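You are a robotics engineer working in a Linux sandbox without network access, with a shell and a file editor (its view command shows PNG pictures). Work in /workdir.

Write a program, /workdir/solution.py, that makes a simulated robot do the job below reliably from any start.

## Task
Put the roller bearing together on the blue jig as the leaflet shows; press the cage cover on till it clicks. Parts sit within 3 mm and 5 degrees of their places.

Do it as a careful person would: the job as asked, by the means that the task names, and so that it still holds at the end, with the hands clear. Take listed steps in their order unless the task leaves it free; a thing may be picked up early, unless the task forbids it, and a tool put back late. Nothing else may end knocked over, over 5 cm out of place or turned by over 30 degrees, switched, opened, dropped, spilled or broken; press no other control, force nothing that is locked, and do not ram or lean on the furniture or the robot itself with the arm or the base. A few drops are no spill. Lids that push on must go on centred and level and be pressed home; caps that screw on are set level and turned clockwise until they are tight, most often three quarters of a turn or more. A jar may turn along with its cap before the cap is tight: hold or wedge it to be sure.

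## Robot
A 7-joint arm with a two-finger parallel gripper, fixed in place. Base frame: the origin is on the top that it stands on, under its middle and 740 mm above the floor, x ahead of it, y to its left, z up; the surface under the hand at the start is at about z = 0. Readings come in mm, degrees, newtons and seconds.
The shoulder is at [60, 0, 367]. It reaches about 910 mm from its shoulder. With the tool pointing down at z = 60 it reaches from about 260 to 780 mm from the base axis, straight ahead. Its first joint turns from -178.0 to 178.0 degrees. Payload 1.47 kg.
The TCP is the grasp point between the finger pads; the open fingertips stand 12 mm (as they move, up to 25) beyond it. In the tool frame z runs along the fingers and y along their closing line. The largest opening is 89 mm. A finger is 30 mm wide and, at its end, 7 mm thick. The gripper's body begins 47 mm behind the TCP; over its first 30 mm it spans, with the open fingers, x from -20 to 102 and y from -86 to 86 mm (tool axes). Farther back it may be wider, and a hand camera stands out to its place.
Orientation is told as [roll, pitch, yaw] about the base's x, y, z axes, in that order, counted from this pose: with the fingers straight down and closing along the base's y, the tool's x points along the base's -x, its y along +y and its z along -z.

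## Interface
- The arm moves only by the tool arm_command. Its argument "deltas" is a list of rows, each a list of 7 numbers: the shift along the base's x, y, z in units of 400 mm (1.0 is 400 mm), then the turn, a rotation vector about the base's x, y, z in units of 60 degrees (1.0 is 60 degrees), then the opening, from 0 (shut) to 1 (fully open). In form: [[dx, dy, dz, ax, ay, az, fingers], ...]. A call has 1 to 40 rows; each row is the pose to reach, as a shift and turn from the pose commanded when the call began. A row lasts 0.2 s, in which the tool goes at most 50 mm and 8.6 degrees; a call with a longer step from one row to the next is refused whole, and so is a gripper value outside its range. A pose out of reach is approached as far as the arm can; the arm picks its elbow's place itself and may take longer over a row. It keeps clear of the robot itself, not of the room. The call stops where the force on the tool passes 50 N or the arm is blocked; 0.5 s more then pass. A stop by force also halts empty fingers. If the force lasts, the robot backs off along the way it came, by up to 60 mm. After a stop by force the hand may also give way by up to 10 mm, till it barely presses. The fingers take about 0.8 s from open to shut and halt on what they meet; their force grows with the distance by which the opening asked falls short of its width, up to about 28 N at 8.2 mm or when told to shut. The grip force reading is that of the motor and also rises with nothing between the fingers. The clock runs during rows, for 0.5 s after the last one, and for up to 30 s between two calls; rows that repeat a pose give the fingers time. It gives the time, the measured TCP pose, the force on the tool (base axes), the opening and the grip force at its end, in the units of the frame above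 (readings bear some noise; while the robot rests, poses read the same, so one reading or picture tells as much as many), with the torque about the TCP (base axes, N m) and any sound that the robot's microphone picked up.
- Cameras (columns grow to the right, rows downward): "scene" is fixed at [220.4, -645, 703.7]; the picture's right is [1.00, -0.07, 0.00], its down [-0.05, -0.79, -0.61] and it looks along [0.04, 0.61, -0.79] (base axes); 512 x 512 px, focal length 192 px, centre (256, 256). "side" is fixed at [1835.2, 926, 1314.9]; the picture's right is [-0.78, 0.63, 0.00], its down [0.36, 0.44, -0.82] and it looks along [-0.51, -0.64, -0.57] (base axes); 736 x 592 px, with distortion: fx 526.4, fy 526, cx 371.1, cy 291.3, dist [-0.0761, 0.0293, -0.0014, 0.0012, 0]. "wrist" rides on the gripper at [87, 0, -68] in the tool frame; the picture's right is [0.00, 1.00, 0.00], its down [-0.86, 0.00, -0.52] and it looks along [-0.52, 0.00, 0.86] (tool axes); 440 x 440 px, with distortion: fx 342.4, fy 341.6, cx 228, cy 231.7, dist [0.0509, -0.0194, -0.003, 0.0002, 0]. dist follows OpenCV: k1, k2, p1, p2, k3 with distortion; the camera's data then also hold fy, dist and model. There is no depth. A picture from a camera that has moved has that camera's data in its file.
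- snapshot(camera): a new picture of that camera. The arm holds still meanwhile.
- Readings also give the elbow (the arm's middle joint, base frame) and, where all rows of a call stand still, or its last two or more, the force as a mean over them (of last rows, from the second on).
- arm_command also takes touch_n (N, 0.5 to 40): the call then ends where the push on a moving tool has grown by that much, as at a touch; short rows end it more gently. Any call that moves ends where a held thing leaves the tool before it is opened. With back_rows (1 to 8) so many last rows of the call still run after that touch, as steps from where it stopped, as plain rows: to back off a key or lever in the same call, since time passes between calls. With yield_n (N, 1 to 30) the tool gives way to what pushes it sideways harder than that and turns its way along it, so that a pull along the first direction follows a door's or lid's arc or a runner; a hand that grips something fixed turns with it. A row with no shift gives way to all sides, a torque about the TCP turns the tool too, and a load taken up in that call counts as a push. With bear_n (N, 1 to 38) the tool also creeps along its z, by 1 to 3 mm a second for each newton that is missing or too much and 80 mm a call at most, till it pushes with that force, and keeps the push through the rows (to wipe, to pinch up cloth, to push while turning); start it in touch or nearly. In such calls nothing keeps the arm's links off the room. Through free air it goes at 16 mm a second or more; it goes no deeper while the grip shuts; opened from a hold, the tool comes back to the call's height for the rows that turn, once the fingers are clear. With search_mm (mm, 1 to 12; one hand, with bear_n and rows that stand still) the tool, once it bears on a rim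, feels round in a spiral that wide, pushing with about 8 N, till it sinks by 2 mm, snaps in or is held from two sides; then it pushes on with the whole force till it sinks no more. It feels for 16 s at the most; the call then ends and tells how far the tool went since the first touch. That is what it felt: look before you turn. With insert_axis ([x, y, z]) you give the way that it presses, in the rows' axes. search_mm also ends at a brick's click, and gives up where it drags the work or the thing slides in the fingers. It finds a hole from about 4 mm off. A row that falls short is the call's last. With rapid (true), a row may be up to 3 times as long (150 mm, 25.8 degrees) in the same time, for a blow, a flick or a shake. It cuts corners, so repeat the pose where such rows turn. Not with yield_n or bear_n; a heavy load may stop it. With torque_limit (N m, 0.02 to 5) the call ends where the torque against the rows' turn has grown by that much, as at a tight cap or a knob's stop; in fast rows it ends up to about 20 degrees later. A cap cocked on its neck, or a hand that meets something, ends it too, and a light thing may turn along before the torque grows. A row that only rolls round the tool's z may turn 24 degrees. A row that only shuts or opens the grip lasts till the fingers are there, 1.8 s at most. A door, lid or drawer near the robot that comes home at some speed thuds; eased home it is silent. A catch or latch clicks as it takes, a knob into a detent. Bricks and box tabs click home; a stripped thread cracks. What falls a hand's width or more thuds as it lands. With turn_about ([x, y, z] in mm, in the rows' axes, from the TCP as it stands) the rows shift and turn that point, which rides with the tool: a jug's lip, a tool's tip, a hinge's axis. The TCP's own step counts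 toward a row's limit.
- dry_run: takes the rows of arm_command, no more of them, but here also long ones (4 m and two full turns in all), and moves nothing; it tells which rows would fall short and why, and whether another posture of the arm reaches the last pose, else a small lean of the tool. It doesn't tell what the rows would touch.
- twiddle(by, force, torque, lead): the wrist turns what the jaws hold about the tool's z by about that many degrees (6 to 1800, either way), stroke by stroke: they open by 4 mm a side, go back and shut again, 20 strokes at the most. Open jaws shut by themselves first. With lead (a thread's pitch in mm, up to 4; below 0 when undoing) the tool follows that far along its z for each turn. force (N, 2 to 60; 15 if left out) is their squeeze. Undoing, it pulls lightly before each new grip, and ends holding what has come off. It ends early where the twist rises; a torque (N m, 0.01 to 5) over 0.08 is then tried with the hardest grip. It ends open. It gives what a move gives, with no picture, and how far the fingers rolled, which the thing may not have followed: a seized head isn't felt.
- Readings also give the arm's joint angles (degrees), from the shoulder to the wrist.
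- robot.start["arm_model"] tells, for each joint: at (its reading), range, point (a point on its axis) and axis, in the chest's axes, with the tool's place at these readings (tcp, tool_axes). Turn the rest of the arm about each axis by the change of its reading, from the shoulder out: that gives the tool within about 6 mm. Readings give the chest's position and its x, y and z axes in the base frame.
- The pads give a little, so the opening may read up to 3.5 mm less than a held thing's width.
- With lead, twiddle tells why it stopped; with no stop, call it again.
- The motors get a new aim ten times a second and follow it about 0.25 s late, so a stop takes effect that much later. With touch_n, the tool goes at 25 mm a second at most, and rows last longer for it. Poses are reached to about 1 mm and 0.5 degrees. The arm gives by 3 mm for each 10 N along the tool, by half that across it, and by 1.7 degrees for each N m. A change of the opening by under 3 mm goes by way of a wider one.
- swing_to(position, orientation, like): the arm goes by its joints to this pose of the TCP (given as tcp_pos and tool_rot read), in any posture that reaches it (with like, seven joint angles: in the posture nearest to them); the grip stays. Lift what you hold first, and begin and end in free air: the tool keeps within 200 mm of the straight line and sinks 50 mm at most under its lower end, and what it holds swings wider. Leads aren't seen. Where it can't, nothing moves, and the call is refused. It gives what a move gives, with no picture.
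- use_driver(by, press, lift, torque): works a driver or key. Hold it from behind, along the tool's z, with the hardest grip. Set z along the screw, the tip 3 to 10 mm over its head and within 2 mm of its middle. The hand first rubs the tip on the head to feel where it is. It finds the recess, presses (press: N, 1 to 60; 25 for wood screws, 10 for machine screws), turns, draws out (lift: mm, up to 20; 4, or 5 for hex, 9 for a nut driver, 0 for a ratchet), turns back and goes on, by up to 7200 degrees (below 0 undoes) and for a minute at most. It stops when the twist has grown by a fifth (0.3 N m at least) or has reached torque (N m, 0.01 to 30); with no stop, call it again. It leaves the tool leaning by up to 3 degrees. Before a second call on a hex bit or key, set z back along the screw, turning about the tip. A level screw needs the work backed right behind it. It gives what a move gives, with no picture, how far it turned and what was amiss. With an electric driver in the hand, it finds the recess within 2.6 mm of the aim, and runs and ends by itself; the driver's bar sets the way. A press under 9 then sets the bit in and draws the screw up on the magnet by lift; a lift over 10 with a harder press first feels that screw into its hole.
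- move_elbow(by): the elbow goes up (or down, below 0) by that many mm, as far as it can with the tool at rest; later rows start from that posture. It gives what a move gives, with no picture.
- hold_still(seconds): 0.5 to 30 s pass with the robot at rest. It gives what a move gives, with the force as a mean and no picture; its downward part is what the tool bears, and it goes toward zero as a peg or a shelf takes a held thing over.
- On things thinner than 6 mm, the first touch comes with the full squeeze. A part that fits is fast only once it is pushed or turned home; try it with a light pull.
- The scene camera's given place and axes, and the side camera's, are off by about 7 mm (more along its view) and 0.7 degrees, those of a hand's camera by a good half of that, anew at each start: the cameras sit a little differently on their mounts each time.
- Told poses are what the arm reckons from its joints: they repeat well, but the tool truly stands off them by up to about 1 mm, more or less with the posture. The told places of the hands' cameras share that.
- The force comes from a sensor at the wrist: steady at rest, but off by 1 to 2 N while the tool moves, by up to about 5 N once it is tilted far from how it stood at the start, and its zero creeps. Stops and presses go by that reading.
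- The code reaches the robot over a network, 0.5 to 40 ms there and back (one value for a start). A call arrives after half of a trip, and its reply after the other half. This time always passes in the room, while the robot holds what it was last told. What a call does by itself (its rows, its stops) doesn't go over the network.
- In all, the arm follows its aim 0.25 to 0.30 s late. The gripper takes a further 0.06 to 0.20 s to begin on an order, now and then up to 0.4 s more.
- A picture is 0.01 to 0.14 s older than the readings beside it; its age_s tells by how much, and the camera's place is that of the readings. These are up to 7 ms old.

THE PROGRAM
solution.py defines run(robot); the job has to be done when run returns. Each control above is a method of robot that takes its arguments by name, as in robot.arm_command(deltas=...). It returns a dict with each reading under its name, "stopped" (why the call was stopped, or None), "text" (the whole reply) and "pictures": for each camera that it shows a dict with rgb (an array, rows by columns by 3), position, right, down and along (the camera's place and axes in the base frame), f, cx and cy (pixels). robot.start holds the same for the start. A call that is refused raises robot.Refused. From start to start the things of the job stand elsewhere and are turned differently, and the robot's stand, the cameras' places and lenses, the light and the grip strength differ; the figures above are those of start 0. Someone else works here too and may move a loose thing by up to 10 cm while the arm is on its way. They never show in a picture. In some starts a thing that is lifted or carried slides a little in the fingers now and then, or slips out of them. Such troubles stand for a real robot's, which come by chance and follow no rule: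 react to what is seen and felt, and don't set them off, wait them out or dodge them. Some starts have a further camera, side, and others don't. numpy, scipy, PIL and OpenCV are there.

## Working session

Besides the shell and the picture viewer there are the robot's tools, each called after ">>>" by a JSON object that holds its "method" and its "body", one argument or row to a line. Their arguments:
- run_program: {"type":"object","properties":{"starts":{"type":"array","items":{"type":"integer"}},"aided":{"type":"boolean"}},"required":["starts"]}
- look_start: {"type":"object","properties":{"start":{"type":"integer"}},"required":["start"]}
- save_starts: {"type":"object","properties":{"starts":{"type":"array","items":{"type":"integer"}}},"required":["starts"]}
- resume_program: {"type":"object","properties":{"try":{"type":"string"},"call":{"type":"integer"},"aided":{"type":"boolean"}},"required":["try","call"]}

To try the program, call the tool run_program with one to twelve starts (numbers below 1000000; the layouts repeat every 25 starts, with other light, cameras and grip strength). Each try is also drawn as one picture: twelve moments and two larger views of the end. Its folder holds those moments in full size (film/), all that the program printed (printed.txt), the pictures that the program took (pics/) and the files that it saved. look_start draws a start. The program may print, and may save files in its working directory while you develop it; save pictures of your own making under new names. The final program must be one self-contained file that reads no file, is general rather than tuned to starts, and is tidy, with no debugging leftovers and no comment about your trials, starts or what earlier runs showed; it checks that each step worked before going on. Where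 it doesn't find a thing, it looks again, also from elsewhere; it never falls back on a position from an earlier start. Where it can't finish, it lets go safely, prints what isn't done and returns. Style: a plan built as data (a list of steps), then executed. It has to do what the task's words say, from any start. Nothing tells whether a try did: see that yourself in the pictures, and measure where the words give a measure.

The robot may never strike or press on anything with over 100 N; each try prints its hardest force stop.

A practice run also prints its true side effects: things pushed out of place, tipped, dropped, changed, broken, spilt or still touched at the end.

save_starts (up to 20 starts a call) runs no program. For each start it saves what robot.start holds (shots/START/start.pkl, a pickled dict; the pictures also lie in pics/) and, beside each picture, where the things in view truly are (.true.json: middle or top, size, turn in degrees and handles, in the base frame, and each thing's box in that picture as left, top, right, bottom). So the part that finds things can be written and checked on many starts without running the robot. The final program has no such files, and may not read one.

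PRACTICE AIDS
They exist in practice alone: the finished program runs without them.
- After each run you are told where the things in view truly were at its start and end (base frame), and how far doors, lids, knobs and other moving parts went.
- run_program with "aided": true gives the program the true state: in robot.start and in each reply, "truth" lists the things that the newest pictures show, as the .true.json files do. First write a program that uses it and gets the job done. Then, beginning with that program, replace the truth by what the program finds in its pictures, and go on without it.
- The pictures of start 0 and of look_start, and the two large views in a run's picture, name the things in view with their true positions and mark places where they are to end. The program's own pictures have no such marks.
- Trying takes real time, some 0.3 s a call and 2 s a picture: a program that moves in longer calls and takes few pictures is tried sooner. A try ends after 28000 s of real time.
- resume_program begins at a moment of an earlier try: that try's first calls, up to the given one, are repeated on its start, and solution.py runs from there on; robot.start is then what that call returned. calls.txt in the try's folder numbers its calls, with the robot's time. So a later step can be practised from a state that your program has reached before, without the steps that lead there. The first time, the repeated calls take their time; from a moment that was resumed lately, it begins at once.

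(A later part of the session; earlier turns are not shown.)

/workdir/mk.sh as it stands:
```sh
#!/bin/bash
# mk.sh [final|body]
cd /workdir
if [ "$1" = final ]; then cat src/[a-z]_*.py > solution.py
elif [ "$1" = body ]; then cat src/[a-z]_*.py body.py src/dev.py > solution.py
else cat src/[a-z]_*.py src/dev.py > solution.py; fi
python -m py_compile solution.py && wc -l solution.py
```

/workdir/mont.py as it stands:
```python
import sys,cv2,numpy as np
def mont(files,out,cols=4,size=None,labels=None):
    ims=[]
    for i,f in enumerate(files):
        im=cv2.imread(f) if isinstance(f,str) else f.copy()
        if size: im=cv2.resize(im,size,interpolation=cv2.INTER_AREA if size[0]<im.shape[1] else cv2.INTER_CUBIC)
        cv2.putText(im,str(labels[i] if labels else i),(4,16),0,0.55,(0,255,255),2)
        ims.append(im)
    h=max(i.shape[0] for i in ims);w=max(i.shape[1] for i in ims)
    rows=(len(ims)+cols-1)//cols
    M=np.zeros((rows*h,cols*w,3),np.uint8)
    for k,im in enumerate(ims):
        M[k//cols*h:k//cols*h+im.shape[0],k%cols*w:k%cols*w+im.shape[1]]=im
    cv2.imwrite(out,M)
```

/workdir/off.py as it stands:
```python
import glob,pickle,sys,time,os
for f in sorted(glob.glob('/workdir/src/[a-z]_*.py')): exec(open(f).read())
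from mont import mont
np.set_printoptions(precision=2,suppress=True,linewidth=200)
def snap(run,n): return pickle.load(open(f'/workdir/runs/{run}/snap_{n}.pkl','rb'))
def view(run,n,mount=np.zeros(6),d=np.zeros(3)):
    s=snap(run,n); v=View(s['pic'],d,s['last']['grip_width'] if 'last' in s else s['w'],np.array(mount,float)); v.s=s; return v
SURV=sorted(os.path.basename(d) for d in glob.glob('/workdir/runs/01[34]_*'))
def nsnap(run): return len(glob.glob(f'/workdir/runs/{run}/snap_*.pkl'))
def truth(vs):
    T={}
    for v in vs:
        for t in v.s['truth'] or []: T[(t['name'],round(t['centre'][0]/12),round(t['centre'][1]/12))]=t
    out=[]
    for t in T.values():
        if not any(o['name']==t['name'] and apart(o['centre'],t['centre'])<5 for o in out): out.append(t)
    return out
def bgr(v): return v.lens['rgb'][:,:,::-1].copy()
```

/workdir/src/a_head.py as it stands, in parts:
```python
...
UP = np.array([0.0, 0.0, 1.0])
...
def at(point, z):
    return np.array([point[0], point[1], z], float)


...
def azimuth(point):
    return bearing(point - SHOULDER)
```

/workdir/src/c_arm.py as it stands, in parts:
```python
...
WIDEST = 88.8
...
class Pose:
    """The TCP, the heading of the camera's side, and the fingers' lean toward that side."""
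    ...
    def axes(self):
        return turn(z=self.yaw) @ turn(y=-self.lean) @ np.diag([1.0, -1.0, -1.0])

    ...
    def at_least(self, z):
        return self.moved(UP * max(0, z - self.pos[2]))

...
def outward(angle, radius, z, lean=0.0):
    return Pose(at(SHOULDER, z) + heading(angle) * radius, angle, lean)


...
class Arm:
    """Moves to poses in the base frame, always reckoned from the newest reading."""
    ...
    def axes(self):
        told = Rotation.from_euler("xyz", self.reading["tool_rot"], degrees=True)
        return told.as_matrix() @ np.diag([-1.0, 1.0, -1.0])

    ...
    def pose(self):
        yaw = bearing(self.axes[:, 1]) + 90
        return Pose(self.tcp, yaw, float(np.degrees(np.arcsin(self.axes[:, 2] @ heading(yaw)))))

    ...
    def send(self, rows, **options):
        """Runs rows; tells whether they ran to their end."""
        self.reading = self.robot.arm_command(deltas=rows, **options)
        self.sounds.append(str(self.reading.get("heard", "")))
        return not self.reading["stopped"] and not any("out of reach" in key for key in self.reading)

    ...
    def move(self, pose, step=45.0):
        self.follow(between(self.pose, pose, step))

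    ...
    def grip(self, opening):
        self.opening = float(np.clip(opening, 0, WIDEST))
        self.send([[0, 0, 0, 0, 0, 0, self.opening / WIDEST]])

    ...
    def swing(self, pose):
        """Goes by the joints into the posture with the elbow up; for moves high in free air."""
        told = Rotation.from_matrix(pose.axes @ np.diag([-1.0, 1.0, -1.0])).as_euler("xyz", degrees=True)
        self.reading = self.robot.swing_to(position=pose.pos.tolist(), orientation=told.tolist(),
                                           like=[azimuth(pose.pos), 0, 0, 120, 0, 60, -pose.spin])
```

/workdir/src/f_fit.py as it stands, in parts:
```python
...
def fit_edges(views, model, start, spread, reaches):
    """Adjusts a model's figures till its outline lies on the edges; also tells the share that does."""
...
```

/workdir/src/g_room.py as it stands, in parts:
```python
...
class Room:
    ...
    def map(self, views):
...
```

>>> {"method": "run_program", "body": {
  "starts": [1,0,17],
  "aided": true
}}

```text
start 1: the program ran to its end; ended at 1175 s after 827 calls; force stops 0; side effects: none; picture: runs/015_start1/film.png
truly, at the start (base frame, mm): flat steel ring middle [614.0, -258.0, 21.0], turned 1.0 degrees; pronged cage middle [325.0, -104.0, 11.0], turned -83.0 degrees; ribbed inner ring middle [458.0, -386.0, 11.0], turned 164.0 degrees; large outer ring middle [672.0, -107.0, 14.0], turned -66.0 degrees; bearing roller middle [410.0, -123.0, 9.0], turned -40.0 degrees; bearing roller middle [509.0, -126.0, 9.0], turned -179.0 degrees; cage cover middle [729.0, -256.0, 20.0], turned 1.0 degrees; leaflet middle [453.0, 92.0, 133.0], turned -2.0 degrees; ring rest middle [679.0, -257.0, 9.0], turned 1.0 degrees; shallow tray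 middle [201.0, -259.0, 6.0], turned -3.0 degrees
truly, at the end (base frame, mm): flat steel ring middle [450.0, -240.0, 25.0], turned -29.0 degrees; pronged cage middle [325.0, -104.0, 11.0], turned -83.0 degrees; ribbed inner ring middle [458.0, -386.0, 11.0], turned 164.0 degrees; large outer ring middle [672.0, -107.0, 14.0], turned -66.0 degrees; bearing roller middle [337.0, -350.0, 9.0], turned -146.0 degrees; bearing roller middle [410.0, -123.0, 9.0], turned -40.0 degrees; bearing roller middle [509.0, -126.0, 9.0], turned -179.0 degrees; bearing roller middle [232.0, -155.0, 9.0], turned -114.0 degrees; bearing roller middle [354.0, -408.0, 9.0], turned -173.0 degrees; bearing roller middle [285.0, -256.0, 13.0], turned 45.0 degrees; cage cover middle [729.0, -256.0, 20.0], turned 1.0 degrees; leaflet middle [453.0, 92.0, 133.0], turned -2.0 degrees; shallow tray middle [201.0, -259.0, 6.0], turned -3.0 degrees; ring rest middle [679.0, -257.0, 9.0], turned 1.0 degrees

start 0: the program ran to its end; ended at 1058 s after 985 calls; force stops 0; side effects: none; picture: runs/015_start0/film.png
truly, at the start (base frame, mm): flat steel ring middle [342.0, 58.0, 21.0], turned -166.0 degrees; pronged cage middle [683.0, 149.0, 11.0], turned 43.0 degrees; ribbed inner ring middle [472.0, -74.0, 11.0], turned -85.0 degrees; large outer ring middle [429.0, -281.0, 14.0], turned -41.0 degrees; bearing roller middle [443.0, 249.0, 9.0], turned 141.0 degrees; bearing roller middle [617.0, 483.0, 9.0], turned 20.0 degrees; bearing roller middle [399.0, 187.0, 9.0], turned 133.0 degrees; bearing roller middle [615.0, 38.0, 9.0], turned -5.0 degrees; bearing roller middle [827.0, 205.0, 9.0], turned 84.0 degrees; bearing roller middle [771.0, 275.0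, 9.0], turned -79.0 degrees; bearing roller middle [579.0, 61.0, 9.0], turned 32.0 degrees; bearing roller middle [596.0, 303.0, 13.0], turned 133.0 degrees; cage cover middle [230.0, 30.0, 20.0], turned -166.0 degrees; ring rest middle [279.0, 42.0, 9.0], turned -166.0 degrees; shallow tray middle [649.0, 305.0, 6.0], turned -135.0 degrees
truly, at the end (base frame, mm): flat steel ring middle [502.0, 134.0, 25.0], turned -178.0 degrees; pronged cage middle [502.0, 134.0, 33.0], turned 47.0 degrees; ribbed inner ring middle [503.0, 134.0, 38.0], turned -70.0 degrees; large outer ring middle [429.0, -281.0, 14.0], turned -41.0 degrees; bearing roller middle [528.0, 161.0, 36.0], turned 66.0 degrees; bearing roller middle [477.0, 107.0, 36.0], turned -69.0 degrees; bearing roller middle [540.0, 135.0, 36.0], turned 179.0 degrees; bearing roller middle [475.0, 159.0, 36.0], turned 11.0 degrees; bearing roller middle [503.0, 97.0, 36.0], turned 59.0 degrees; bearing roller middle [465.0, 132.0, 36.0], turned -7.0 degrees; bearing roller middle [501.0, 171.0, 36.0], turned 78.0 degrees; bearing roller middle [529.0, 108.0, 36.0], turned 150.0 degrees; cage cover middle [502.0, 134.0, 47.0], turned -157.0 degrees; leaflet middle [729.0, -124.0, 133.0], turned -136.0 degrees; ring rest middle [279.0, 42.0, 9.0], turned -166.0 degrees

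start 17: the program ran to its end; ended at 1190 s after 825 calls; force stops 0; side effects: none; picture: runs/015_start17/film.png
truly, at the start (base frame, mm): flat steel ring middle [709.0, 256.0, 21.0], turned 12.0 degrees; pronged cage middle [239.0, 2.0, 11.0], turned 150.0 degrees; ribbed inner ring middle [717.0, 61.0, 11.0], turned 159.0 degrees; large outer ring middle [641.0, 472.0, 14.0], turned -50.0 degrees; bearing roller middle [402.0, -66.0, 13.0], turned 141.0 degrees; bearing roller middle [381.0, 231.0, 9.0], turned -137.0 degrees; bearing roller middle [438.0, 126.0, 9.0], turned -154.0 degrees; bearing roller middle [449.0, -9.0, 13.0], turned -78.0 degrees; bearing roller middle [304.0, 111.0, 9.0], turned 90.0 degrees; bearing roller middle [268.0, -84.0, 9.0], turned 127.0 degrees; bearing roller middle [484.0, -51.0, 13.0], turned -10.0 degrees; cage cover middle [822.0, 279.0, 20.0], turned 12.0 degrees; shallow tray middle [451.0, -47.0, 6.0], turned 37.0 degrees; leaflet middle [285.0, 353.0, 133.0], turned 45.0 degrees
truly, at the end (base frame, mm): flat steel ring middle [559.0, 149.0, 25.0], turned -3.0 degrees; pronged cage middle [239.0, 2.0, 11.0], turned 150.0 degrees; ribbed inner ring middle [717.0, 61.0, 11.0], turned 159.0 degrees; large outer ring middle [641.0, 472.0, 14.0], turned -50.0 degrees; bearing roller middle [402.0, -66.0, 13.0], turned 141.0 degrees; bearing roller middle [381.0, 231.0, 9.0], turned -137.0 degrees; bearing roller middle [438.0, 126.0, 9.0], turned -154.0 degrees; bearing roller middle [472.0, 362.0, 9.0], turned -40.0 degrees; bearing roller middle [449.0, -9.0, 13.0], turned -78.0 degrees; bearing roller middle [304.0, 111.0, 9.0], turned 90.0 degrees; bearing roller middle [268.0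, -84.0, 9.0], turned 127.0 degrees; bearing roller middle [484.0, -51.0, 13.0], turned -10.0 degrees; cage cover middle [822.0, 279.0, 20.0], turned 12.0 degrees; shallow tray middle [451.0, -47.0, 6.0], turned 37.0 degrees; leaflet middle [285.0, 353.0, 133.0], turned 45.0 degrees
```

```bash
cd /workdir; for s in 1 0 17; do echo "=== $s"; grep -v '^$' runs/015_start$s/printed.txt | grep -v '^  #' | cut -c1-150; done; grep -v '^$' runs/015_start1/printed.txt | sed -n '/lay the flat/,/set the cage/p' | cut -c1-170 | head -50
```

```text
=== 1
== look over the table
== measure the jig
== find the parts
== lay the flat steel ring over the post
   hold flat steel ring [-0.88 -0.22  0.15] [-0.4 -0.7] 0.0 0.7
   short -0.88
   seated flat steel ring [-0.6   0.84  0.79 -2.83 -3.67  0.  ] 0.84
lay the flat steel ring over the post: the flat steel ring isn't in its place
lay the flat steel ring over the post: no flat steel ring is to be found
lay the flat steel ring over the post: no flat steel ring is to be found
Not done: lay the flat steel ring over the post; set the cage round it; stand roller 1 in a pocket; stand roller 2 in a pocket; stand roller 3 in a po
cpu 468.3
=== 0
== look over the table
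== measure the jig
== find the parts
== lay the flat steel ring over the post
   hold flat steel ring [ 0.5   0.47 -0.73] [-0.3  0.4] 0.0 0.75
   short 0.41
   seated flat steel ring [-0.66  0.02  0.33  0.95 -1.04  0.  ] 0.85
== set the cage round it
   hold pronged cage [-0.59  0.4   0.07] [-0.  -0.1] 0.1 0.89
   short -0.36
   seated pronged cage [ 0.46  0.23 -0.96 -0.21  0.46  0.15] 0.9
== stand roller 1 in a pocket
   hold roller [-1.25  0.37  0.01] [0. 0.] 0.0 1.0
   short 0.54
   seated pronged cage [-0.02 -0.75 -1.03 -0.39  0.45 -1.06] 0.96
== stand roller 2 in a pocket
   hold roller [ 0.52  0.33 -0.  ] [0. 0.] 0.0 1.0
   short 0.97
   seated pronged cage [-0.39 -1.86 -0.51 -0.06 -0.17 -2.28] 0.96
== stand roller 3 in a pocket
   hold roller [0.23 0.36 0.  ] [0. 0.] 0.0 1.0
   short 0.26
   seated pronged cage [-0.53 -0.81 -2.17  0.86  0.87 -1.66] 0.83
== stand roller 4 in a pocket
   hold roller [-1.37  0.39  0.  ] [0. 0.] 0.0 1.0
   short 17.87
   short 17.97
   short 17.77
   short 17.57
   short 17.57
   short 17.47
   short 17.47
   short 6.57
   short 5.57
   short 3.97
   short 5.57
   short 5.27
   short 17.67
stand roller 4 in a pocket: the roller doesn't go into its place
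   hold roller [-1.64  0.14  0.01] [0. 0.] 0.0 0.65
stand roller 4 in a pocket: the roller has shifted in the fingers
   hold roller [0.4  0.37 0.  ] [0. 0.] 0.0 1.0
   short 17.14
   short 17.54
   short 5.04
   short 6.04
   short 6.04
   short 4.54
   short 1.04
   seated pronged cage [-0.26 -1.41 -1.04 -0.71  0.08  0.76] 0.89
== stand roller 5 in a pocket
   hold roller [-0.41  0.48  0.  ] [0. 0.] 0.0 1.0
   short 1.05
   seated pronged cage [-1.13 -1.56 -1.49 -0.43  0.01  1.7 ] 0.93
== stand roller 6 in a pocket
   hold roller [1.14 0.33 0.  ] [0. 0.] 0.0 1.0
   short 1.83
   short 1.73
   seated pronged cage [-0.63 -2.3  -1.7  -0.55 -1.06  3.96] 0.92
== stand roller 7 in a pocket
   hold roller [0.04 0.38 0.  ] [0. 0.] 0.0 1.0
   short 1.8
   short -0.2
   seated pronged cage [-1.12 -1.17 -2.65  0.91  0.98  3.97] 0.8
== stand roller 8 in a pocket
   hold roller [ 0.73  0.33 -0.  ] [0. 0.] 0.0 1.0
   short 18.72
   short 1.92
   short 1.82
   short 1.82
   short 1.62
   seated pronged cage [-2.04 -1.28 -0.88 -0.37 -0.66  1.45] 0.83
== lower the inner ring between the rollers
   hold ribbed inner ring [ 1.27  0.46 -1.96] [0.  0.1] 0.0 0.7
lower the inner ring between the rollers: the ribbed inner ring has shifted in the fingers
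   hold ribbed inner ring [ 1.55  0.55 -1.98] [-0.2  0.2] 0.0 0.72
lower the inner ring between the rollers: the ribbed inner ring has shifted in the fingers
   hold ribbed inner ring [ 1.25  0.32 -0.57] [0.  0.4] 0.0 0.92
   short 1.66
   seated ribbed inner ring [1.47 0.1  2.93 0.93 0.1  0.  ] 0.84
== press the cage cover on till it clicks
   hold cage cover [ 0.72  0.64 -0.35] [-0.5  0. ] 0.0 0.81
   short -0.24
   seated cage cover [-0.67 -0.62 -1.54 -0.21  0.18  0.  ] 0.91
== lower the outer ring over the rollers
lower the outer ring over the rollers: no large outer ring is to be found
lower the outer ring over the rollers: no large outer ring is to be found
lower the outer ring over the rollers: no large outer ring is to be found
Not done: lower the outer ring over the rollers; take the hand away
cpu 113.1
=== 17
== look over the table
== measure the jig
== find the parts
== lay the flat steel ring over the post
   hold flat steel ring [ 0.42 -0.13 -1.06] [-0.  -0.8] 0.0 0.8
   short -0.8
   seated flat steel ring [-0.58  0.03  1.23  1.02 -4.48  0.  ] 0.78
lay the flat steel ring over the post: the flat steel ring isn't in its place
lay the flat steel ring over the post: no flat steel ring is to be found
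lay the flat steel ring over the post: no flat steel ring is to be found
Not done: lay the flat steel ring over the post; set the cage round it; stand roller 1 in a pocket; stand roller 2 in a pocket; stand roller 3 in a po
cpu 475.0
== lay the flat steel ring over the post
  #80 arm_c 1  t113.3 [450.4 -241.1 78.8] [-0.1 0.3 147.3] F[0.1 -0.1 -0.2] w75.6 g0.1 J[-20 26 -11 131 12 24 -8]  {'mean force': [0.08 -0.17 0.04]}
  #81 dry every row is in reach
  #82 dry every row is in reach
  #83 arm_c 6  t115.8 [614.5 -259.1 144.0] [0.0 -0.2 165.1] F[0.1 -0.1 0.3] w75.6 g0.1 J[-19 40 -7 91 6 49 -14]  
  #84 snap 32
  #85 arm_c 5  t117.4 [615.8 -259.3 65.1] [0.0 -0.1 165.1] F[0.0 -0.2 0.1] w75.6 g0.1 J[-20 49 -6 90 7 41 -14]  
  #86 snap 33
  #87 arm_c 3  t118.7 [615.0 -258.8 46.2] [0.2 0.2 165.1] F[0.0 -0.2 0.3] w75.6 g0.0 J[-20 51 -6 90 7 39 -14]  
  #88 arm_c 2  t119.6 [615.0 -258.9 46.4] [0.2 0.2 165.1] F[0.0 -0.3 0.3] w75.6 g0.0 J[-20 51 -6 90 7 39 -14]  
  #89 arm_c 5 {'touch_n': 4.0} t121.2 [614.4 -259.3 39.0] [0.2 0.2 165.1] F[-0.1 -0.1 -0.2] w75.6 g0.0 J[-20 52 -6 90 8 38 -15]  
  #90 arm_c 2 {'touch_n': 4.0} t122.1 [615.1 -258.7 40.5] [0.2 0.2 165.1] F[-0.1 -0.4 0.1] w75.6 g0.0 J[-20 52 -6 90 8 38 -15]  
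  #91 arm_c 1  t123.8 [615.5 -259.0 40.6] [0.0 -0.1 164.7] F[0.1 -0.3 0.6] w64.3 g27.5 J[-20 52 -6 89 8 39 -14]  {'mean force': [-0.01 -0.13 0.35]}
  #92 arm_c 5  t125.4 [614.9 -258.9 76.5] [0.0 -0.1 164.7] F[0.1 0.1 -0.8] w64.3 g27.8 J[-20 48 -7 91 7 42 -14]  
  #93 dry every row is in reach
  #94 arm_c 6  t127.2 [450.7 -240.8 77.5] [-0.2 -0.1 135.1] F[0.2 -0.4 -0.6] w64.3 g28.1 J[-17 27 -13 130 15 24 2]  
  #95 snap 34
   hold flat steel ring [-0.88 -0.22  0.15] [-0.4 -0.7] 0.0 0.7
  #96 arm_c 3  t128.4 [451.3 -241.2 59.6] [0.3 0.0 135.2] F[0.1 -0.1 -0.7] w64.3 g27.7 J[-18 30 -12 129 16 22 2]  
  #97 arm_c 2  t129.3 [451.3 -241.2 59.1] [-0.2 -0.1 135.2] F[-0.3 -0.2 -0.6] w64.3 g27.0 J[-18 30 -12 129 16 22 1]  
  #98 arm_c 2  t130.3 [450.4 -240.5 58.8] [-0.2 -0.1 135.2] F[0.1 0.0 -0.5] w64.3 g27.5 J[-18 30 -12 130 16 22 1]  
  #99 arm_c 2  t131.2 [450.7 -241.9 59.5] [0.3 0.0 134.7] F[0.1 -0.2 -0.6] w64.3 g27.9 J[-18 30 -12 129 16 22 2]  
  #100 arm_c 10 {'touch_n': 5} t133.8 [451.0 -241.0 44.2] [0.1 0.0 134.7] F[-0.8 -0.1 2.6] w64.3 g27.6 J[-19 32 -11 129 17 20 1]  
  #101 arm_c 2 {'touch_n': 5} t134.8 [451.2 -241.1 44.2] [0.0 0.0 134.8] F[-1.8 0.6 5.1] w64.3 g27.9 J[-19 32 -11 129 17 20 1]  
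   short -0.88
  #102 arm_c 1  t136.1 [451.0 -241.1 44.0] [-0.1 0.0 134.7] F[0.0 -0.3 0.4] w72.0 g0.0 J[-19 32 -11 129 17 20 1]  {'mean force': [0.01 -0.14 0.43]}
  #103 arm_c 5  t137.7 [450.4 -240.6 70.4] [0.4 0.1 134.8] F[0.0 0.2 0.1] w72.0 g0.0 J[-17 28 -13 130 15 23 3]  
  #104 dry every row is in reach
  #105 arm_c 4  t139.1 [433.1 -224.0 158.5] [-0.1 0.0 134.7] F[0.2 -0.1 -0.3] w72.0 g0.1 J[-12 11 -19 136 6 34 10]  
  #106 snap 35
   seated flat steel ring [-0.6   0.84  0.79 -2.83 -3.67  0.  ] 0.84
lay the flat steel ring over the post: the flat steel ring isn't in its place
  #107 dry every row is in reach
  #108 arm_c 9  t141.5 [403.1 -205.5 420.1] [0.0 -0.3 149.2] F[0.0 0.0 0.0] w72.0 g0.1 J[-10 -16 -18 117 -5 78 4]  
  #109 swing 0  t144.6 [61.1 -420.1 350.5] [-0.1 20.0 90.0] F[-0.2 -0.4 -0.2] w72.0 g0.0 J[-88 -24 -2 144 -1 41 1]  
  #110 arm_c 1  t145.7 [61.1 -420.1 350.4] [-0.1 20.0 90.0] F[-0.3 -0.3 -0.1] w88.8 g0.0 J[-88 -24 -2 144 -1 41 1]  {'mean force': [-0.27 -0.35 -0.15]}
  #111 snap 36
  #112 swing 0  t147.9 [268.7 -364.4 349.9] [0.0 20.1 119.8] F[-0.1 -0.3 -0.5] w88.8 g0.2 J[-59 -24 -1 144 -1 41 0]  
  #113 snap 37
  #114 swing 0  t149.2 [423.0 -209.9 349.9] [0.0 20.0 149.9] F[0.0 -0.2 -0.2] w88.8 g0.0 J[-30 -24 0 144 0 41 0]  
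  #115 snap 38
  #116 swing 0  t150.7 [479.5 -0.1 349.5] [0.0 20.1 179.7] F[0.0 0.0 0.1] w88.8 g0.0 J[0 -24 0 144 0 40 0]  
  #117 snap 39
  #118 swing 0  t152.9 [424.2 209.7 350.0] [0.0 19.8 -150.1] F[-0.1 0.1 0.3] w88.8 g0.1 J[29 -24 1 143 1 41 0]  
  #119 snap 40
  #120 swing 0  t154.2 [270.1 363.2 349.8] [0.2 20.2 -119.9] F[0.1 0.3 0.4] w88.8 g0.0 J[59 -24 1 144 1 40 0]  
  #121 snap 41
  #122 swing 0  t155.6 [59.5 419.3 349.7] [-0.1 19.9 -90.1] F[-0.2 0.4 0.4] w88.8 g0.0 J[88 -24 2 144 2 41 -1]  
  #123 snap 42
  #124 swing 0  t157.0 [60.0 299.6 349.8] [-0.1 3.3 -90.0] F[-0.2 0.0 0.1] w88.8 g0.1 J[87 -38 3 147 2 68 -2]  
```

```bash
cd /workdir; grep -v '^$' runs/015_start0/printed.txt | sed -n '/lower the outer/,$p' | cut -c1-150 | head -24; grep -v '^$' runs/015_start0/printed.txt | sed -n '/roller 4/,/roller 5/p' | cut -c1-150 | head -34;  grep -v '^$' runs/015_start0/printed.txt | grep -B1 'hold' | grep snap | awk '{print $3}' | tr '\n' ' '
```

```text
== lower the outer ring over the rollers
  #685 move_ 0 {'by': 150} t757.3 [478.5 123.7 157.3] [-0.1 0.2 -156.1] F[0.2 -0.5 0.2] w88.8 g0.1 J[-7 11 23 136 -8 34 -2]  {'out of reach approached
  #686 arm_c 1  t758.7 [478.5 123.7 157.2] [-0.1 0.2 -156.1] F[0.3 -0.3 0.2] w25.6 g0.1 J[-7 11 23 136 -8 34 -2]  {'mean force': [0.26 -0.4 0.19]}
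  #687 dry every row is in reach
  #688 dry every row is in reach
  #689 arm_c 14  t764.1 [393.7 -318.0 143.3] [0.0 0.0 135.1] F[0.4 0.3 0.7] w25.6 g0.0 J[-36 16 -7 130 4 33 -1]  
  #690 snap 98
  #691 arm_c 5  t765.8 [392.9 -316.2 67.0] [0.0 -0.2 134.9] F[0.0 -0.5 0.5] w25.6 g0.1 J[-39 28 -4 130 5 23 -2]  
  #692 snap 99
  #693 arm_c 4  t767.2 [392.4 -316.0 79.4] [0.0 -0.2 134.9] F[0.4 -0.2 0.3] w25.6 g0.0 J[-39 26 -4 130 4 24 -2]  
  #694 arm_c 1  t768.8 [392.4 -316.0 79.5] [0.0 -0.3 134.9] F[0.2 -0.1 0.3] w88.8 g0.1 J[-39 26 -4 130 4 24 -2]  {'mean force': [0.35 -0.21 0.32]}
  #695 dry every row is in reach
  #696 arm_c 8  t770.9 [395.7 -257.2 299.9] [0.1 31.0 142.6] F[-0.2 0.0 0.6] w88.8 g0.1 J[-34 -23 -4 158 -5 15 4]  
  #697 snap 100
  #698 arm_c 1  t772.9 [395.8 -257.0 299.9] [0.0 31.0 142.6] F[0.2 -0.3 0.7] w26.0 g0.0 J[-34 -23 -4 158 -5 15 4]  {'mean force': [0.16 -0.21 0.65]}
  #699 dry every row is in reach
  #700 dry every row is in reach
  #701 arm_c 6  t776.4 [392.8 -316.9 143.2] [0.0 0.0 134.9] F[0.3 -0.6 0.6] w26.0 g0.0 J[-35 16 -8 131 4 33 -1]  
  #702 snap 101
  #703 arm_c 5  t778.0 [393.8 -316.5 67.5] [0.0 0.1 134.9] F[0.0 -0.1 0.3] w26.0 g0.1 J[-37 28 -6 130 7 22 -4]  
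  #704 snap 102
  #705 arm_c 4  t779.5 [393.7 -316.2 80.1] [0.0 0.1 134.9] F[0.6 0.3 0.1] w26.0 g0.0 J[-36 26 -6 130 7 24 -3]  
  #706 arm_c 1  t780.8 [393.1 -316.3 80.9] [0.0 0.1 134.9] F[0.0 0.0 0.2] w88.4 g0.1 J[-36 26 -7 131 7 24 -3]  {'mean force': [0.17 0.01 0.35]}
  #707 dry every row is in reach
== stand roller 4 in a pocket
  #213 arm_c 1  t251.5 [484.9 151.5 157.3] [0.0 0.1 132.7] F[0.6 -0.1 -0.1] w30.0 g0.0 J[19 13 0 132 0 35 67]  {'mean force': [0.63 -0.04 0.01]}
  #214 dry every row is in reach
  #215 dry every row is in reach
  #216 arm_c 5  t254.0 [577.6 61.9 140.8] [0.2 -0.2 135.0] F[0.3 0.3 0.0] w30.0 g0.0 J[9 26 -2 116 2 39 51]  
  #217 snap 52
  #218 arm_c 5  t255.6 [580.7 60.6 64.0] [-0.3 -0.2 135.0] F[0.4 -0.1 0.3] w30.0 g0.1 J[8 36 -2 115 3 29 49]  
  #219 snap 53
  #220 arm_c 3  t256.8 [580.2 59.4 46.4] [0.1 0.1 135.0] F[0.5 0.3 0.2] w30.0 g0.0 J[9 38 -2 115 3 27 50]  
  #221 arm_c 2  t257.7 [580.1 59.3 46.5] [0.1 0.1 135.0] F[0.4 0.1 0.1] w30.0 g0.2 J[9 38 -2 115 3 27 50]  
  #222 arm_c 2  t258.7 [580.2 60.4 46.4] [0.1 0.1 135.0] F[0.6 -0.1 -0.1] w30.0 g0.1 J[9 38 -2 115 3 27 50]  
  #223 arm_c 2  t259.6 [579.9 59.5 45.6] [0.1 0.1 135.0] F[0.1 0.0 0.0] w30.0 g0.1 J[9 39 -2 115 3 27 50]  
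  #224 arm_c 6 {'touch_n': 4.0} t261.4 [580.2 60.3 35.8] [0.1 0.1 135.0] F[0.5 0.2 0.1] w30.0 g0.0 J[9 40 -2 114 3 26 50]  
  #225 arm_c 2 {'touch_n': 4.0} t262.3 [580.1 60.3 35.8] [0.1 0.1 135.0] F[0.6 0.2 0.1] w30.0 g0.1 J[9 40 -2 114 3 26 50]  
  #226 arm_c 1  t263.5 [579.9 59.7 35.8] [-0.1 -0.1 135.0] F[0.1 0.0 0.1] w17.2 g27.9 J[8 40 -2 114 3 26 49]  {'mean force': [0.26 0.08 0.24]}
  #227 arm_c 6  t265.2 [579.8 59.7 89.6] [-0.1 -0.1 135.1] F[0.0 -0.2 0.1] w17.2 g28.2 J[9 32 -2 116 3 32 50]  
  #228 dry every row is in reach
  #229 arm_c 7  t267.2 [502.6 170.4 90.2] [0.2 -0.1 178.0] F[0.5 0.2 -0.1] w17.2 g28.2 J[14 26 7 127 -7 27 28]  
  #230 snap 54
   hold roller [-1.37  0.39  0.  ] [0. 0.] 0.0 1.0
  #231 arm_c 2  t268.2 [502.8 170.3 82.0] [-0.3 0.0 178.5] F[0.5 0.1 -0.2] w17.2 g27.9 J[13 27 7 127 -7 26 28]  
  #232 arm_c 13 {'touch_n': 5} t269.4 [503.1 170.6 79.7] [-0.3 0.0 178.5] F[0.2 0.2 0.2] w17.2 g28.0 J[13 28 7 127 -7 26 28] stopped in row 3: the for
   short 17.87
  #233 arm_c 2  t270.3 [503.2 170.3 81.6] [0.2 -0.1 178.5] F[0.6 0.2 -0.1] w17.2 g27.8 J[14 28 7 127 -8 26 28]  
  #234 arm_c 12 {'touch_n': 5} t271.4 [503.5 170.5 79.8] [0.2 0.0 178.5] F[0.4 -0.1 0.3] w17.2 g27.6 J[14 28 7 127 -8 26 28] stopped in row 3: the for
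   short 17.97
  #235 arm_c 2  t272.4 [502.5 170.7 81.5] [0.2 -0.1 178.0] F[0.4 0.0 -0.1] w17.2 g27.9 J[14 27 7 127 -8 26 29]  
  #236 arm_c 2  t273.3 [503.0 171.0 81.8] [-0.3 0.0 178.5] F[0.3 0.4 -0.3] w17.2 g27.9 J[13 27 7 127 -7 26 28]  
  #237 arm_c 12 {'touch_n': 5} t274.7 [503.4 171.1 79.6] [-0.3 0.0 178.5] F[0.2 0.0 -0.2] w17.2 g28.0 J[13 28 7 127 -7 26 28] stopped in row 4: the fo
   short 17.77
  #238 arm_c 2  t275.6 [502.0 170.8 81.7] [0.2 -0.5 178.0] F[0.4 -0.4 -0.3] w17.2 g27.8 J[14 28 7 127 -7 27 28]  
  #239 arm_c 12 {'touch_n': 5} t277.0 [502.7 171.0 79.4] [0.2 -0.5 178.0] F[0.1 0.2 0.8] w17.2 g27.7 J[14 28 7 126 -7 26 28] stopped in row 4: the for
   short 17.57
  #240 arm_c 2  t277.9 [501.3 170.0 81.3] [-0.3 0.0 178.5] F[0.3 -0.1 -0.1] w17.2 g27.7 J[13 27 7 128 -7 26 28]  
34 38 42 46 50 54 55 58 62 68 74 80 84 87 90 96 
```

```bash
cd /workdir; cat > body.py <<'E'
def _body(robot):
    a=Arm(robot); a.move(a.pose.at_least(420),20); J=np.array([449.8,-240.1,0]); yaw=azimuth(J)
    a.swing(outward(yaw,400,350)); a.grip(WIDEST); a.move(Pose(at(J,100),yaw+30))
    cmd=np.zeros(3); p0=a.tcp; R0=a.axes; log=[]
    def go(tag,*pts,snap=False,**kw):
        nonlocal cmd
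        a.send([[*map(float,np.array(p)/400),0,0,0,1] for p in pts],**kw); cmd=cmd+pts[-1]
        print('X',tag,cmd.round(1),'err',(a.tcp-p0-cmd).round(1),Rotation.from_matrix(a.axes@R0.T).as_rotvec(degrees=True).round(1),a.reading['joint angles'])
        if snap: print('KEYS',list(robot.snapshot(camera='wrist')))
    for i in range(3): go('rest',[0,0,0],[0,0,0])
    for i in range(4): go('down',*[[0,0,-2*k] for k in (1,2,3,3)],snap=True)
    for ax in (0,1):
        e=np.eye(3)[ax]
        for s in (1,-1):
            for i in range(6): go(f'ax{ax}',e*s*.4,e*s*.4,snap=i==5)
    rng=np.random.default_rng(0)
    for i in range(10):
        d=np.r_[rng.uniform(-1,1,2).round(1),0]
        go('reapp',*[d+UP*z for z in (8,8,4,2,0,0)],snap=True)
    for i in range(8):
        d=np.r_[rng.uniform(-1,1,2).round(1),0]
        go('side',*[d+[z,z,z] for z in (6,6,3,1,0,0)],snap=True)
    for i in range(6):
        d=np.r_[rng.uniform(-1,1,2).round(1),0]
        go('wait',*[d]*10)
E
./mk.sh body
```

```text
1144 solution.py
```

>>> {"method": "run_program", "body": {
  "starts": [1],
  "aided": true
}}

```text
start 1: the program ran to its end; ended at 87 s after 85 calls; force stops 0; side effects: none; picture: runs/016_start1/film.png
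truly, at the start (base frame, mm): flat steel ring middle [614.0, -258.0, 21.0], turned 1.0 degrees; pronged cage middle [325.0, -104.0, 11.0], turned -83.0 degrees; ribbed inner ring middle [458.0, -386.0, 11.0], turned 164.0 degrees; large outer ring middle [672.0, -107.0, 14.0], turned -66.0 degrees; bearing roller middle [410.0, -123.0, 9.0], turned -40.0 degrees; bearing roller middle [509.0, -126.0, 9.0], turned -179.0 degrees; cage cover middle [729.0, -256.0, 20.0], turned 1.0 degrees; leaflet middle [453.0, 92.0, 133.0], turned -2.0 degrees; ring rest middle [679.0, -257.0, 9.0], turned 1.0 degrees; shallow tray middle [201.0, -259.0, 6.0], turned -3.0 degrees
truly, at the end (base frame, mm): flat steel ring middle [614.0, -258.0, 21.0], turned 1.0 degrees; pronged cage middle [325.0, -104.0, 11.0], turned -83.0 degrees; ribbed inner ring middle [458.0, -386.0, 11.0], turned 164.0 degrees; large outer ring middle [672.0, -107.0, 14.0], turned -66.0 degrees; bearing roller middle [410.0, -123.0, 9.0], turned -40.0 degrees; bearing roller middle [232.0, -155.0, 9.0], turned -114.0 degrees; bearing roller middle [285.0, -256.0, 13.0], turned 45.0 degrees; cage cover middle [729.0, -256.0, 20.0], turned 1.0 degrees; ring rest middle [679.0, -257.0, 9.0], turned 1.0 degrees; shallow tray middle [201.0, -259.0, 6.0], turned -3.0 degrees; leaflet middle [453.0, 92.0, 133.0], turned -2.0 degrees
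```

```bash
cd /workdir; grep '^X' runs/016_start1/printed.txt | cut -c3-; grep KEYS runs/016_start1/printed.txt | head -1; python - <<'E'
from off import *
M=np.array([-5.38,2.97,-0.07,-0.22,-0.22,0.2]); d=np.array([0.61,-0.74,0.6])
for n in range(1,nsnap('016_start1')+1):
    v=view('016_start1',n,M,d); x,s=fit_edges([v],jig_outline,np.r_[449.8,-240.1,23.1,0,0,0],[2,2,2,0,0,1],(4,2,2))
    print(n,x[[0,1,2,5]],round(s,2),'tcp',v.tcp-v.s['last']['tcp_pos'])
E
```

```text
rest [0. 0. 0.] err [-0.1  0.   0.1] [-0.1 -0.1  0. ] [-30.7, 22.2, -0.7, 131.1, -0.2, 26.8, -29.5]
rest [0. 0. 0.] err [-0.1  0.   0.1] [-0.1 -0.1  0. ] [-30.7, 22.2, -0.7, 131.1, -0.2, 26.8, -29.5]
rest [0. 0. 0.] err [-0.1  0.   0.1] [-0.1 -0.1  0. ] [-30.7, 22.2, -0.7, 131.1, -0.2, 26.8, -29.5]
down [ 0.  0. -6.] err [ 0.2 -0.2  0.1] [-0.  -0.1  0. ] [-30.7, 23.3, -0.7, 130.9, -0.2, 26.0, -29.6]
down [  0.   0. -12.] err [ 0.6 -0.3  0.8] [-0.1 -0.1  0. ] [-30.7, 24.2, -0.7, 130.8, -0.2, 25.2, -29.6]
down [  0.   0. -18.] err [-0.1  0.   0.1] [-0.  -0.1  0. ] [-30.7, 25.1, -0.7, 130.8, -0.2, 24.3, -29.6]
down [  0.   0. -24.] err [ 0.1  0.  -0.1] [-0.1 -0.1  0. ] [-30.7, 26.2, -0.7, 130.6, -0.2, 23.4, -29.6]
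ax0 [  0.4   0.  -24. ] err [-0.4  0.1 -0.1] [-0.  -0.1  0. ] [-30.7, 26.1, -0.7, 130.6, -0.2, 23.4, -29.6]
ax0 [  0.8   0.  -24. ] err [-0.1 -0.6  0. ] [-0.  -0.1  0. ] [-30.7, 26.3, -0.7, 130.4, -0.1, 23.5, -29.6]
ax0 [  1.2   0.  -24. ] err [-0.5 -0.6  0. ] [-0.1 -0.1  0. ] [-30.7, 26.3, -0.7, 130.4, -0.1, 23.5, -29.6]
ax0 [  1.6   0.  -24. ] err [-0.9 -0.6  0. ] [-0.1 -0.1  0. ] [-30.7, 26.3, -0.7, 130.4, -0.1, 23.5, -29.6]
ax0 [  2.   0. -24.] err [ 0.1 -0.3 -0.2] [-0.  -0.1  0. ] [-30.6, 26.4, -0.7, 130.1, -0.2, 23.6, -29.5]
ax0 [  2.4   0.  -24. ] err [-0.3 -0.4 -0.1] [-0.1 -0.1  0. ] [-30.6, 26.4, -0.7, 130.2, -0.2, 23.6, -29.5]
ax0 [  2.   0. -24.] err [ 0.1 -0.4 -0.1] [-0.  -0.1  0. ] [-30.6, 26.4, -0.7, 130.2, -0.2, 23.6, -29.5]
ax0 [  1.6   0.  -24. ] err [ 0.5 -0.4 -0.1] [-0.  -0.1  0. ] [-30.6, 26.4, -0.7, 130.2, -0.2, 23.6, -29.5]
ax0 [  1.2   0.  -24. ] err [-0.4 -0.6 -0.1] [-0.1 -0.1  0. ] [-30.7, 26.3, -0.7, 130.4, -0.1, 23.5, -29.6]
ax0 [  0.8   0.  -24. ] err [ 0.1 -0.6 -0.2] [-0.1 -0.1  0. ] [-30.7, 26.3, -0.7, 130.4, -0.1, 23.5, -29.6]
ax0 [  0.4   0.  -24. ] err [ 0.5 -0.6 -0.2] [-0.1 -0.1  0. ] [-30.7, 26.3, -0.7, 130.4, -0.1, 23.5, -29.6]
ax0 [  0.   0. -24.] err [-0.3  0.2 -0.4] [-0.1 -0.1  0. ] [-30.7, 26.2, -0.7, 130.6, -0.1, 23.4, -29.6]
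ax1 [  0.    0.4 -24. ] err [-0.3 -0.2 -0.4] [-0.1 -0.1  0. ] [-30.7, 26.2, -0.7, 130.6, -0.1, 23.4, -29.6]
ax1 [  0.    0.8 -24. ] err [-0.3 -0.6 -0.4] [-0.1 -0.1  0. ] [-30.7, 26.2, -0.7, 130.6, -0.1, 23.4, -29.6]
ax1 [  0.    1.2 -24. ] err [-0.3 -1.  -0.4] [-0.  -0.1  0. ] [-30.7, 26.2, -0.7, 130.6, -0.1, 23.4, -29.6]
ax1 [  0.    1.6 -24. ] err [-0.  -0.1 -0.4] [-0.1 -0.1  0. ] [-30.6, 26.1, -0.7, 130.8, -0.2, 23.3, -29.4]
ax1 [  0.   2. -24.] err [-0.  -0.5 -0.4] [-0.  -0.1  0. ] [-30.6, 26.1, -0.7, 130.8, -0.2, 23.3, -29.4]
ax1 [  0.    2.4 -24. ] err [-0.  -1.  -0.4] [-0.1 -0.1  0. ] [-30.6, 26.1, -0.7, 130.8, -0.2, 23.3, -29.4]
ax1 [  0.   2. -24.] err [-0.  -0.5 -0.4] [-0.1 -0.1  0. ] [-30.6, 26.1, -0.7, 130.8, -0.2, 23.3, -29.4]
ax1 [  0.    1.6 -24. ] err [-0.  -0.1 -0.4] [-0.1 -0.1  0. ] [-30.6, 26.1, -0.7, 130.8, -0.2, 23.3, -29.4]
ax1 [  0.    1.2 -24. ] err [-0.   0.3 -0.4] [-0.  -0.1  0. ] [-30.6, 26.1, -0.7, 130.8, -0.2, 23.3, -29.4]
ax1 [  0.    0.8 -24. ] err [ 0.1 -0.6 -0.5] [-0.  -0.1  0. ] [-30.7, 26.2, -0.7, 130.6, -0.1, 23.4, -29.6]
ax1 [  0.    0.4 -24. ] err [ 0.1 -0.1 -0.5] [-0.1 -0.1  0. ] [-30.7, 26.2, -0.7, 130.6, -0.1, 23.4, -29.6]
ax1 [  0.   0. -24.] err [ 0.1  0.3 -0.5] [-0.1 -0.1  0. ] [-30.7, 26.2, -0.7, 130.6, -0.1, 23.4, -29.6]
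reapp [  0.3  -0.5 -24. ] err [ 0.1 -0.7 -0.1] [-0.1 -0.1  0. ] [-30.8, 26.2, -0.7, 130.4, -0.1, 23.5, -29.7]
reapp [ -0.6  -1.5 -24. ] err [-0.2 -0.5  0.2] [-0.1 -0.1  0. ] [-30.9, 26.1, -0.8, 130.6, -0.1, 23.5, -29.9]
reapp [  0.   -0.7 -24. ] err [-0.3 -0.1  0. ] [-0.  -0.1  0. ] [-30.8, 26.1, -0.8, 130.6, -0.1, 23.4, -29.7]
reapp [  0.2  -0.2 -24. ] err [ 0.3 -0.4  0.5] [-0.1 -0.1  0. ] [-30.7, 26.1, -0.8, 130.5, -0.1, 23.5, -29.7]
reapp [  0.3   0.7 -24. ] err [ 0.3 -0.1 -0.1] [-0.1 -0.1  0. ] [-30.6, 26.1, -0.8, 130.6, -0.1, 23.4, -29.5]
reapp [  0.9  -0.3 -24. ] err [ 0.2 -0.2  0.1] [-0.1 -0.1  0. ] [-30.6, 26.2, -0.8, 130.4, -0.1, 23.6, -29.6]
reapp [  1.6  -1.2 -24. ] err [-0.  -0.2  0.2] [-0.1 -0.1  0. ] [-30.7, 26.4, -0.8, 130.1, 0.0, 23.6, -29.7]
reapp [  2.1  -1.8 -24. ] err [-0.1 -0.   0.3] [-0.  -0.1  0. ] [-30.7, 26.4, -0.8, 130.0, 0.0, 23.7, -29.7]
reapp [  2.8  -1.7 -24. ] err [-0.3 -0.6  0.2] [-0.  -0.1  0. ] [-30.7, 26.5, -0.8, 129.9, 0.0, 23.8, -29.8]
reapp [  2.4  -1.9 -24. ] err [-0.4 -0.   0. ] [-0.  -0.1  0. ] [-30.7, 26.4, -0.8, 130.0, 0.0, 23.7, -29.8]
side [  1.5  -2.7 -24. ] err [-0.2 -0.8 -0.8] [-0.  -0.1  0. ] [-30.8, 26.6, -0.9, 130.0, 0.0, 23.6, -30.0]
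side [  1.8  -2.4 -24. ] err [-0.1 -0.1  0. ] [-0.  -0.1  0. ] [-30.7, 26.5, -0.9, 130.0, 0.0, 23.7, -29.9]
side [  2.   -2.6 -24. ] err [ 0.2 -0.4  0.1] [-0.1 -0.1  0. ] [-30.7, 26.5, -0.9, 129.9, 0.0, 23.8, -29.9]
side [  3.   -1.6 -24. ] err [-0.3 -0.7 -0.4] [-0.  -0.1  0. ] [-30.6, 26.6, -0.9, 129.8, 0.1, 23.7, -29.8]
side [  3.4  -1.3 -24. ] err [-0.1 -0.1  0.2] [-0.  -0.1  0. ] [-30.5, 26.6, -0.9, 129.8, 0.1, 23.8, -29.7]
side [  3.8  -1.5 -24. ] err [ 0.1 -0.5 -0.2] [-0.  -0.1  0. ] [-30.4, 26.7, -0.9, 129.6, 0.1, 23.9, -29.7]
side [  3.1  -1.1 -24. ] err [-0.  -0.3  0. ] [-0.  -0.1  0. ] [-30.4, 26.6, -0.9, 129.8, 0.1, 23.8, -29.7]
side [  3.2  -1.5 -24. ] err [-0.1 -0.3 -0.1] [-0.  -0.1  0. ] [-30.5, 26.6, -0.9, 129.8, 0.1, 23.8, -29.8]
wait [  3.2  -0.7 -24. ] err [-0.7 -0.6  0. ] [-0.  -0.1  0. ] [-30.4, 26.5, -0.9, 130.0, 0.1, 23.7, -29.7]
wait [  4.1  -1.  -24. ] err [-0.1 -0.1 -0.1] [-0.1 -0.1  0. ] [-30.3, 26.6, -0.9, 129.7, 0.1, 23.8, -29.6]
wait [  4.2  -1.4 -24. ] err [-0.2  0.3 -0.1] [-0.  -0.1  0. ] [-30.3, 26.6, -0.9, 129.7, 0.1, 23.8, -29.6]
wait [  4.4  -1.7 -24. ] err [-0.3 -0.9 -0.1] [-0.  -0.1  0. ] [-30.5, 26.7, -0.9, 129.5, 0.1, 23.9, -29.8]
wait [  4.2  -0.9 -24. ] err [-0.4 -0.3 -0.3] [-0.  -0.1  0. ] [-30.3, 26.6, -0.9, 129.7, 0.1, 23.8, -29.6]
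wait [  3.7  -0.7 -24. ] err [ 0.1 -0.5 -0.3] [-0.1 -0.1  0. ] [-30.3, 26.6, -0.9, 129.7, 0.1, 23.8, -29.6]
KEYS ['stopped', 'text', 'taken', 'truth', 'pictures']
1 [ 450.39 -240.92   24.21    0.02] 0.91 tcp [ 0.14 -0.08 -0.32]
2 [ 450.48 -240.85   24.2     0.06] 0.97 tcp [-0.02  0.   -0.37]
3 [ 450.43 -240.98   24.31    0.11] 0.96 tcp [ 0.08 -0.12 -0.07]
4 [ 450.43 -240.9    24.5    -0.04] 0.92 tcp [-0.   -0.11  0.01]
5 [ 450.61 -240.93   24.12    0.07] 0.93 tcp [ 0.28 -0.06 -0.37]
6 [ 450.46 -240.81   24.42   -0.08] 0.93 tcp [ 0.3  -0.08  0.1 ]
7 [ 450.65 -240.76   24.26   -0.16] 0.9 tcp [-0.02  0.12 -0.16]
8 [ 450.46 -240.87   24.22   -0.04] 0.91 tcp [-0.04 -0.27 -0.04]
9 [ 450.46 -240.67   24.1     0.01] 0.94 tcp [-0.    0.22 -0.09]
10 [ 450.45 -240.85   24.37    0.05] 0.93 tcp [-0.01  0.03  0.03]
11 [ 450.51 -240.92   24.29    0.01] 0.93 tcp [ 0.09 -0.28  0.03]
12 [ 450.32 -240.86   24.05   -0.  ] 0.91 tcp [-0.21  0.04 -0.28]
13 [ 450.37 -240.78   24.25    0.05] 0.95 tcp [-0.28 -0.03 -0.02]
14 [ 450.48 -240.78   24.44    0.06] 0.91 tcp [ 0.09 -0.02  0.22]
15 [ 450.33 -240.86   24.23    0.08] 0.91 tcp [-0.01 -0.2  -0.17]
16 [ 450.31 -240.86   24.22    0.09] 0.94 tcp [-0.02 -0.2  -0.17]
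17 [ 450.21 -240.75   24.26    0.11] 0.94 tcp [-0.12  0.02  0.13]
18 [ 450.2  -240.79   24.29    0.06] 0.94 tcp [-0.12 -0.08  0.14]
19 [ 450.55 -241.05   24.43   -0.07] 0.9 tcp [-0.04 -0.12  0.16]
20 [ 450.46 -240.94   24.31    0.12] 0.92 tcp [ 0.16 -0.07  0.07]
21 [ 450.5  -240.9    24.34    0.11] 0.9 tcp [ 0.08 -0.07 -0.06]
22 [ 450.4  -240.89   24.28    0.07] 0.91 tcp [ 0.15  0.04 -0.03]
23 [ 450.48 -240.6    24.16   -0.02] 0.89 tcp [ 0.17  0.03 -0.25]
24 [ 450.35 -240.6    24.06    0.13] 0.9 tcp [ 0.06  0.34 -0.14]
25 [ 450.43 -240.56   24.08    0.07] 0.89 tcp [ 0.16  0.14 -0.24]
26 [ 450.51 -240.55   24.32   -0.08] 0.88 tcp [ 0.16  0.15 -0.13]
```

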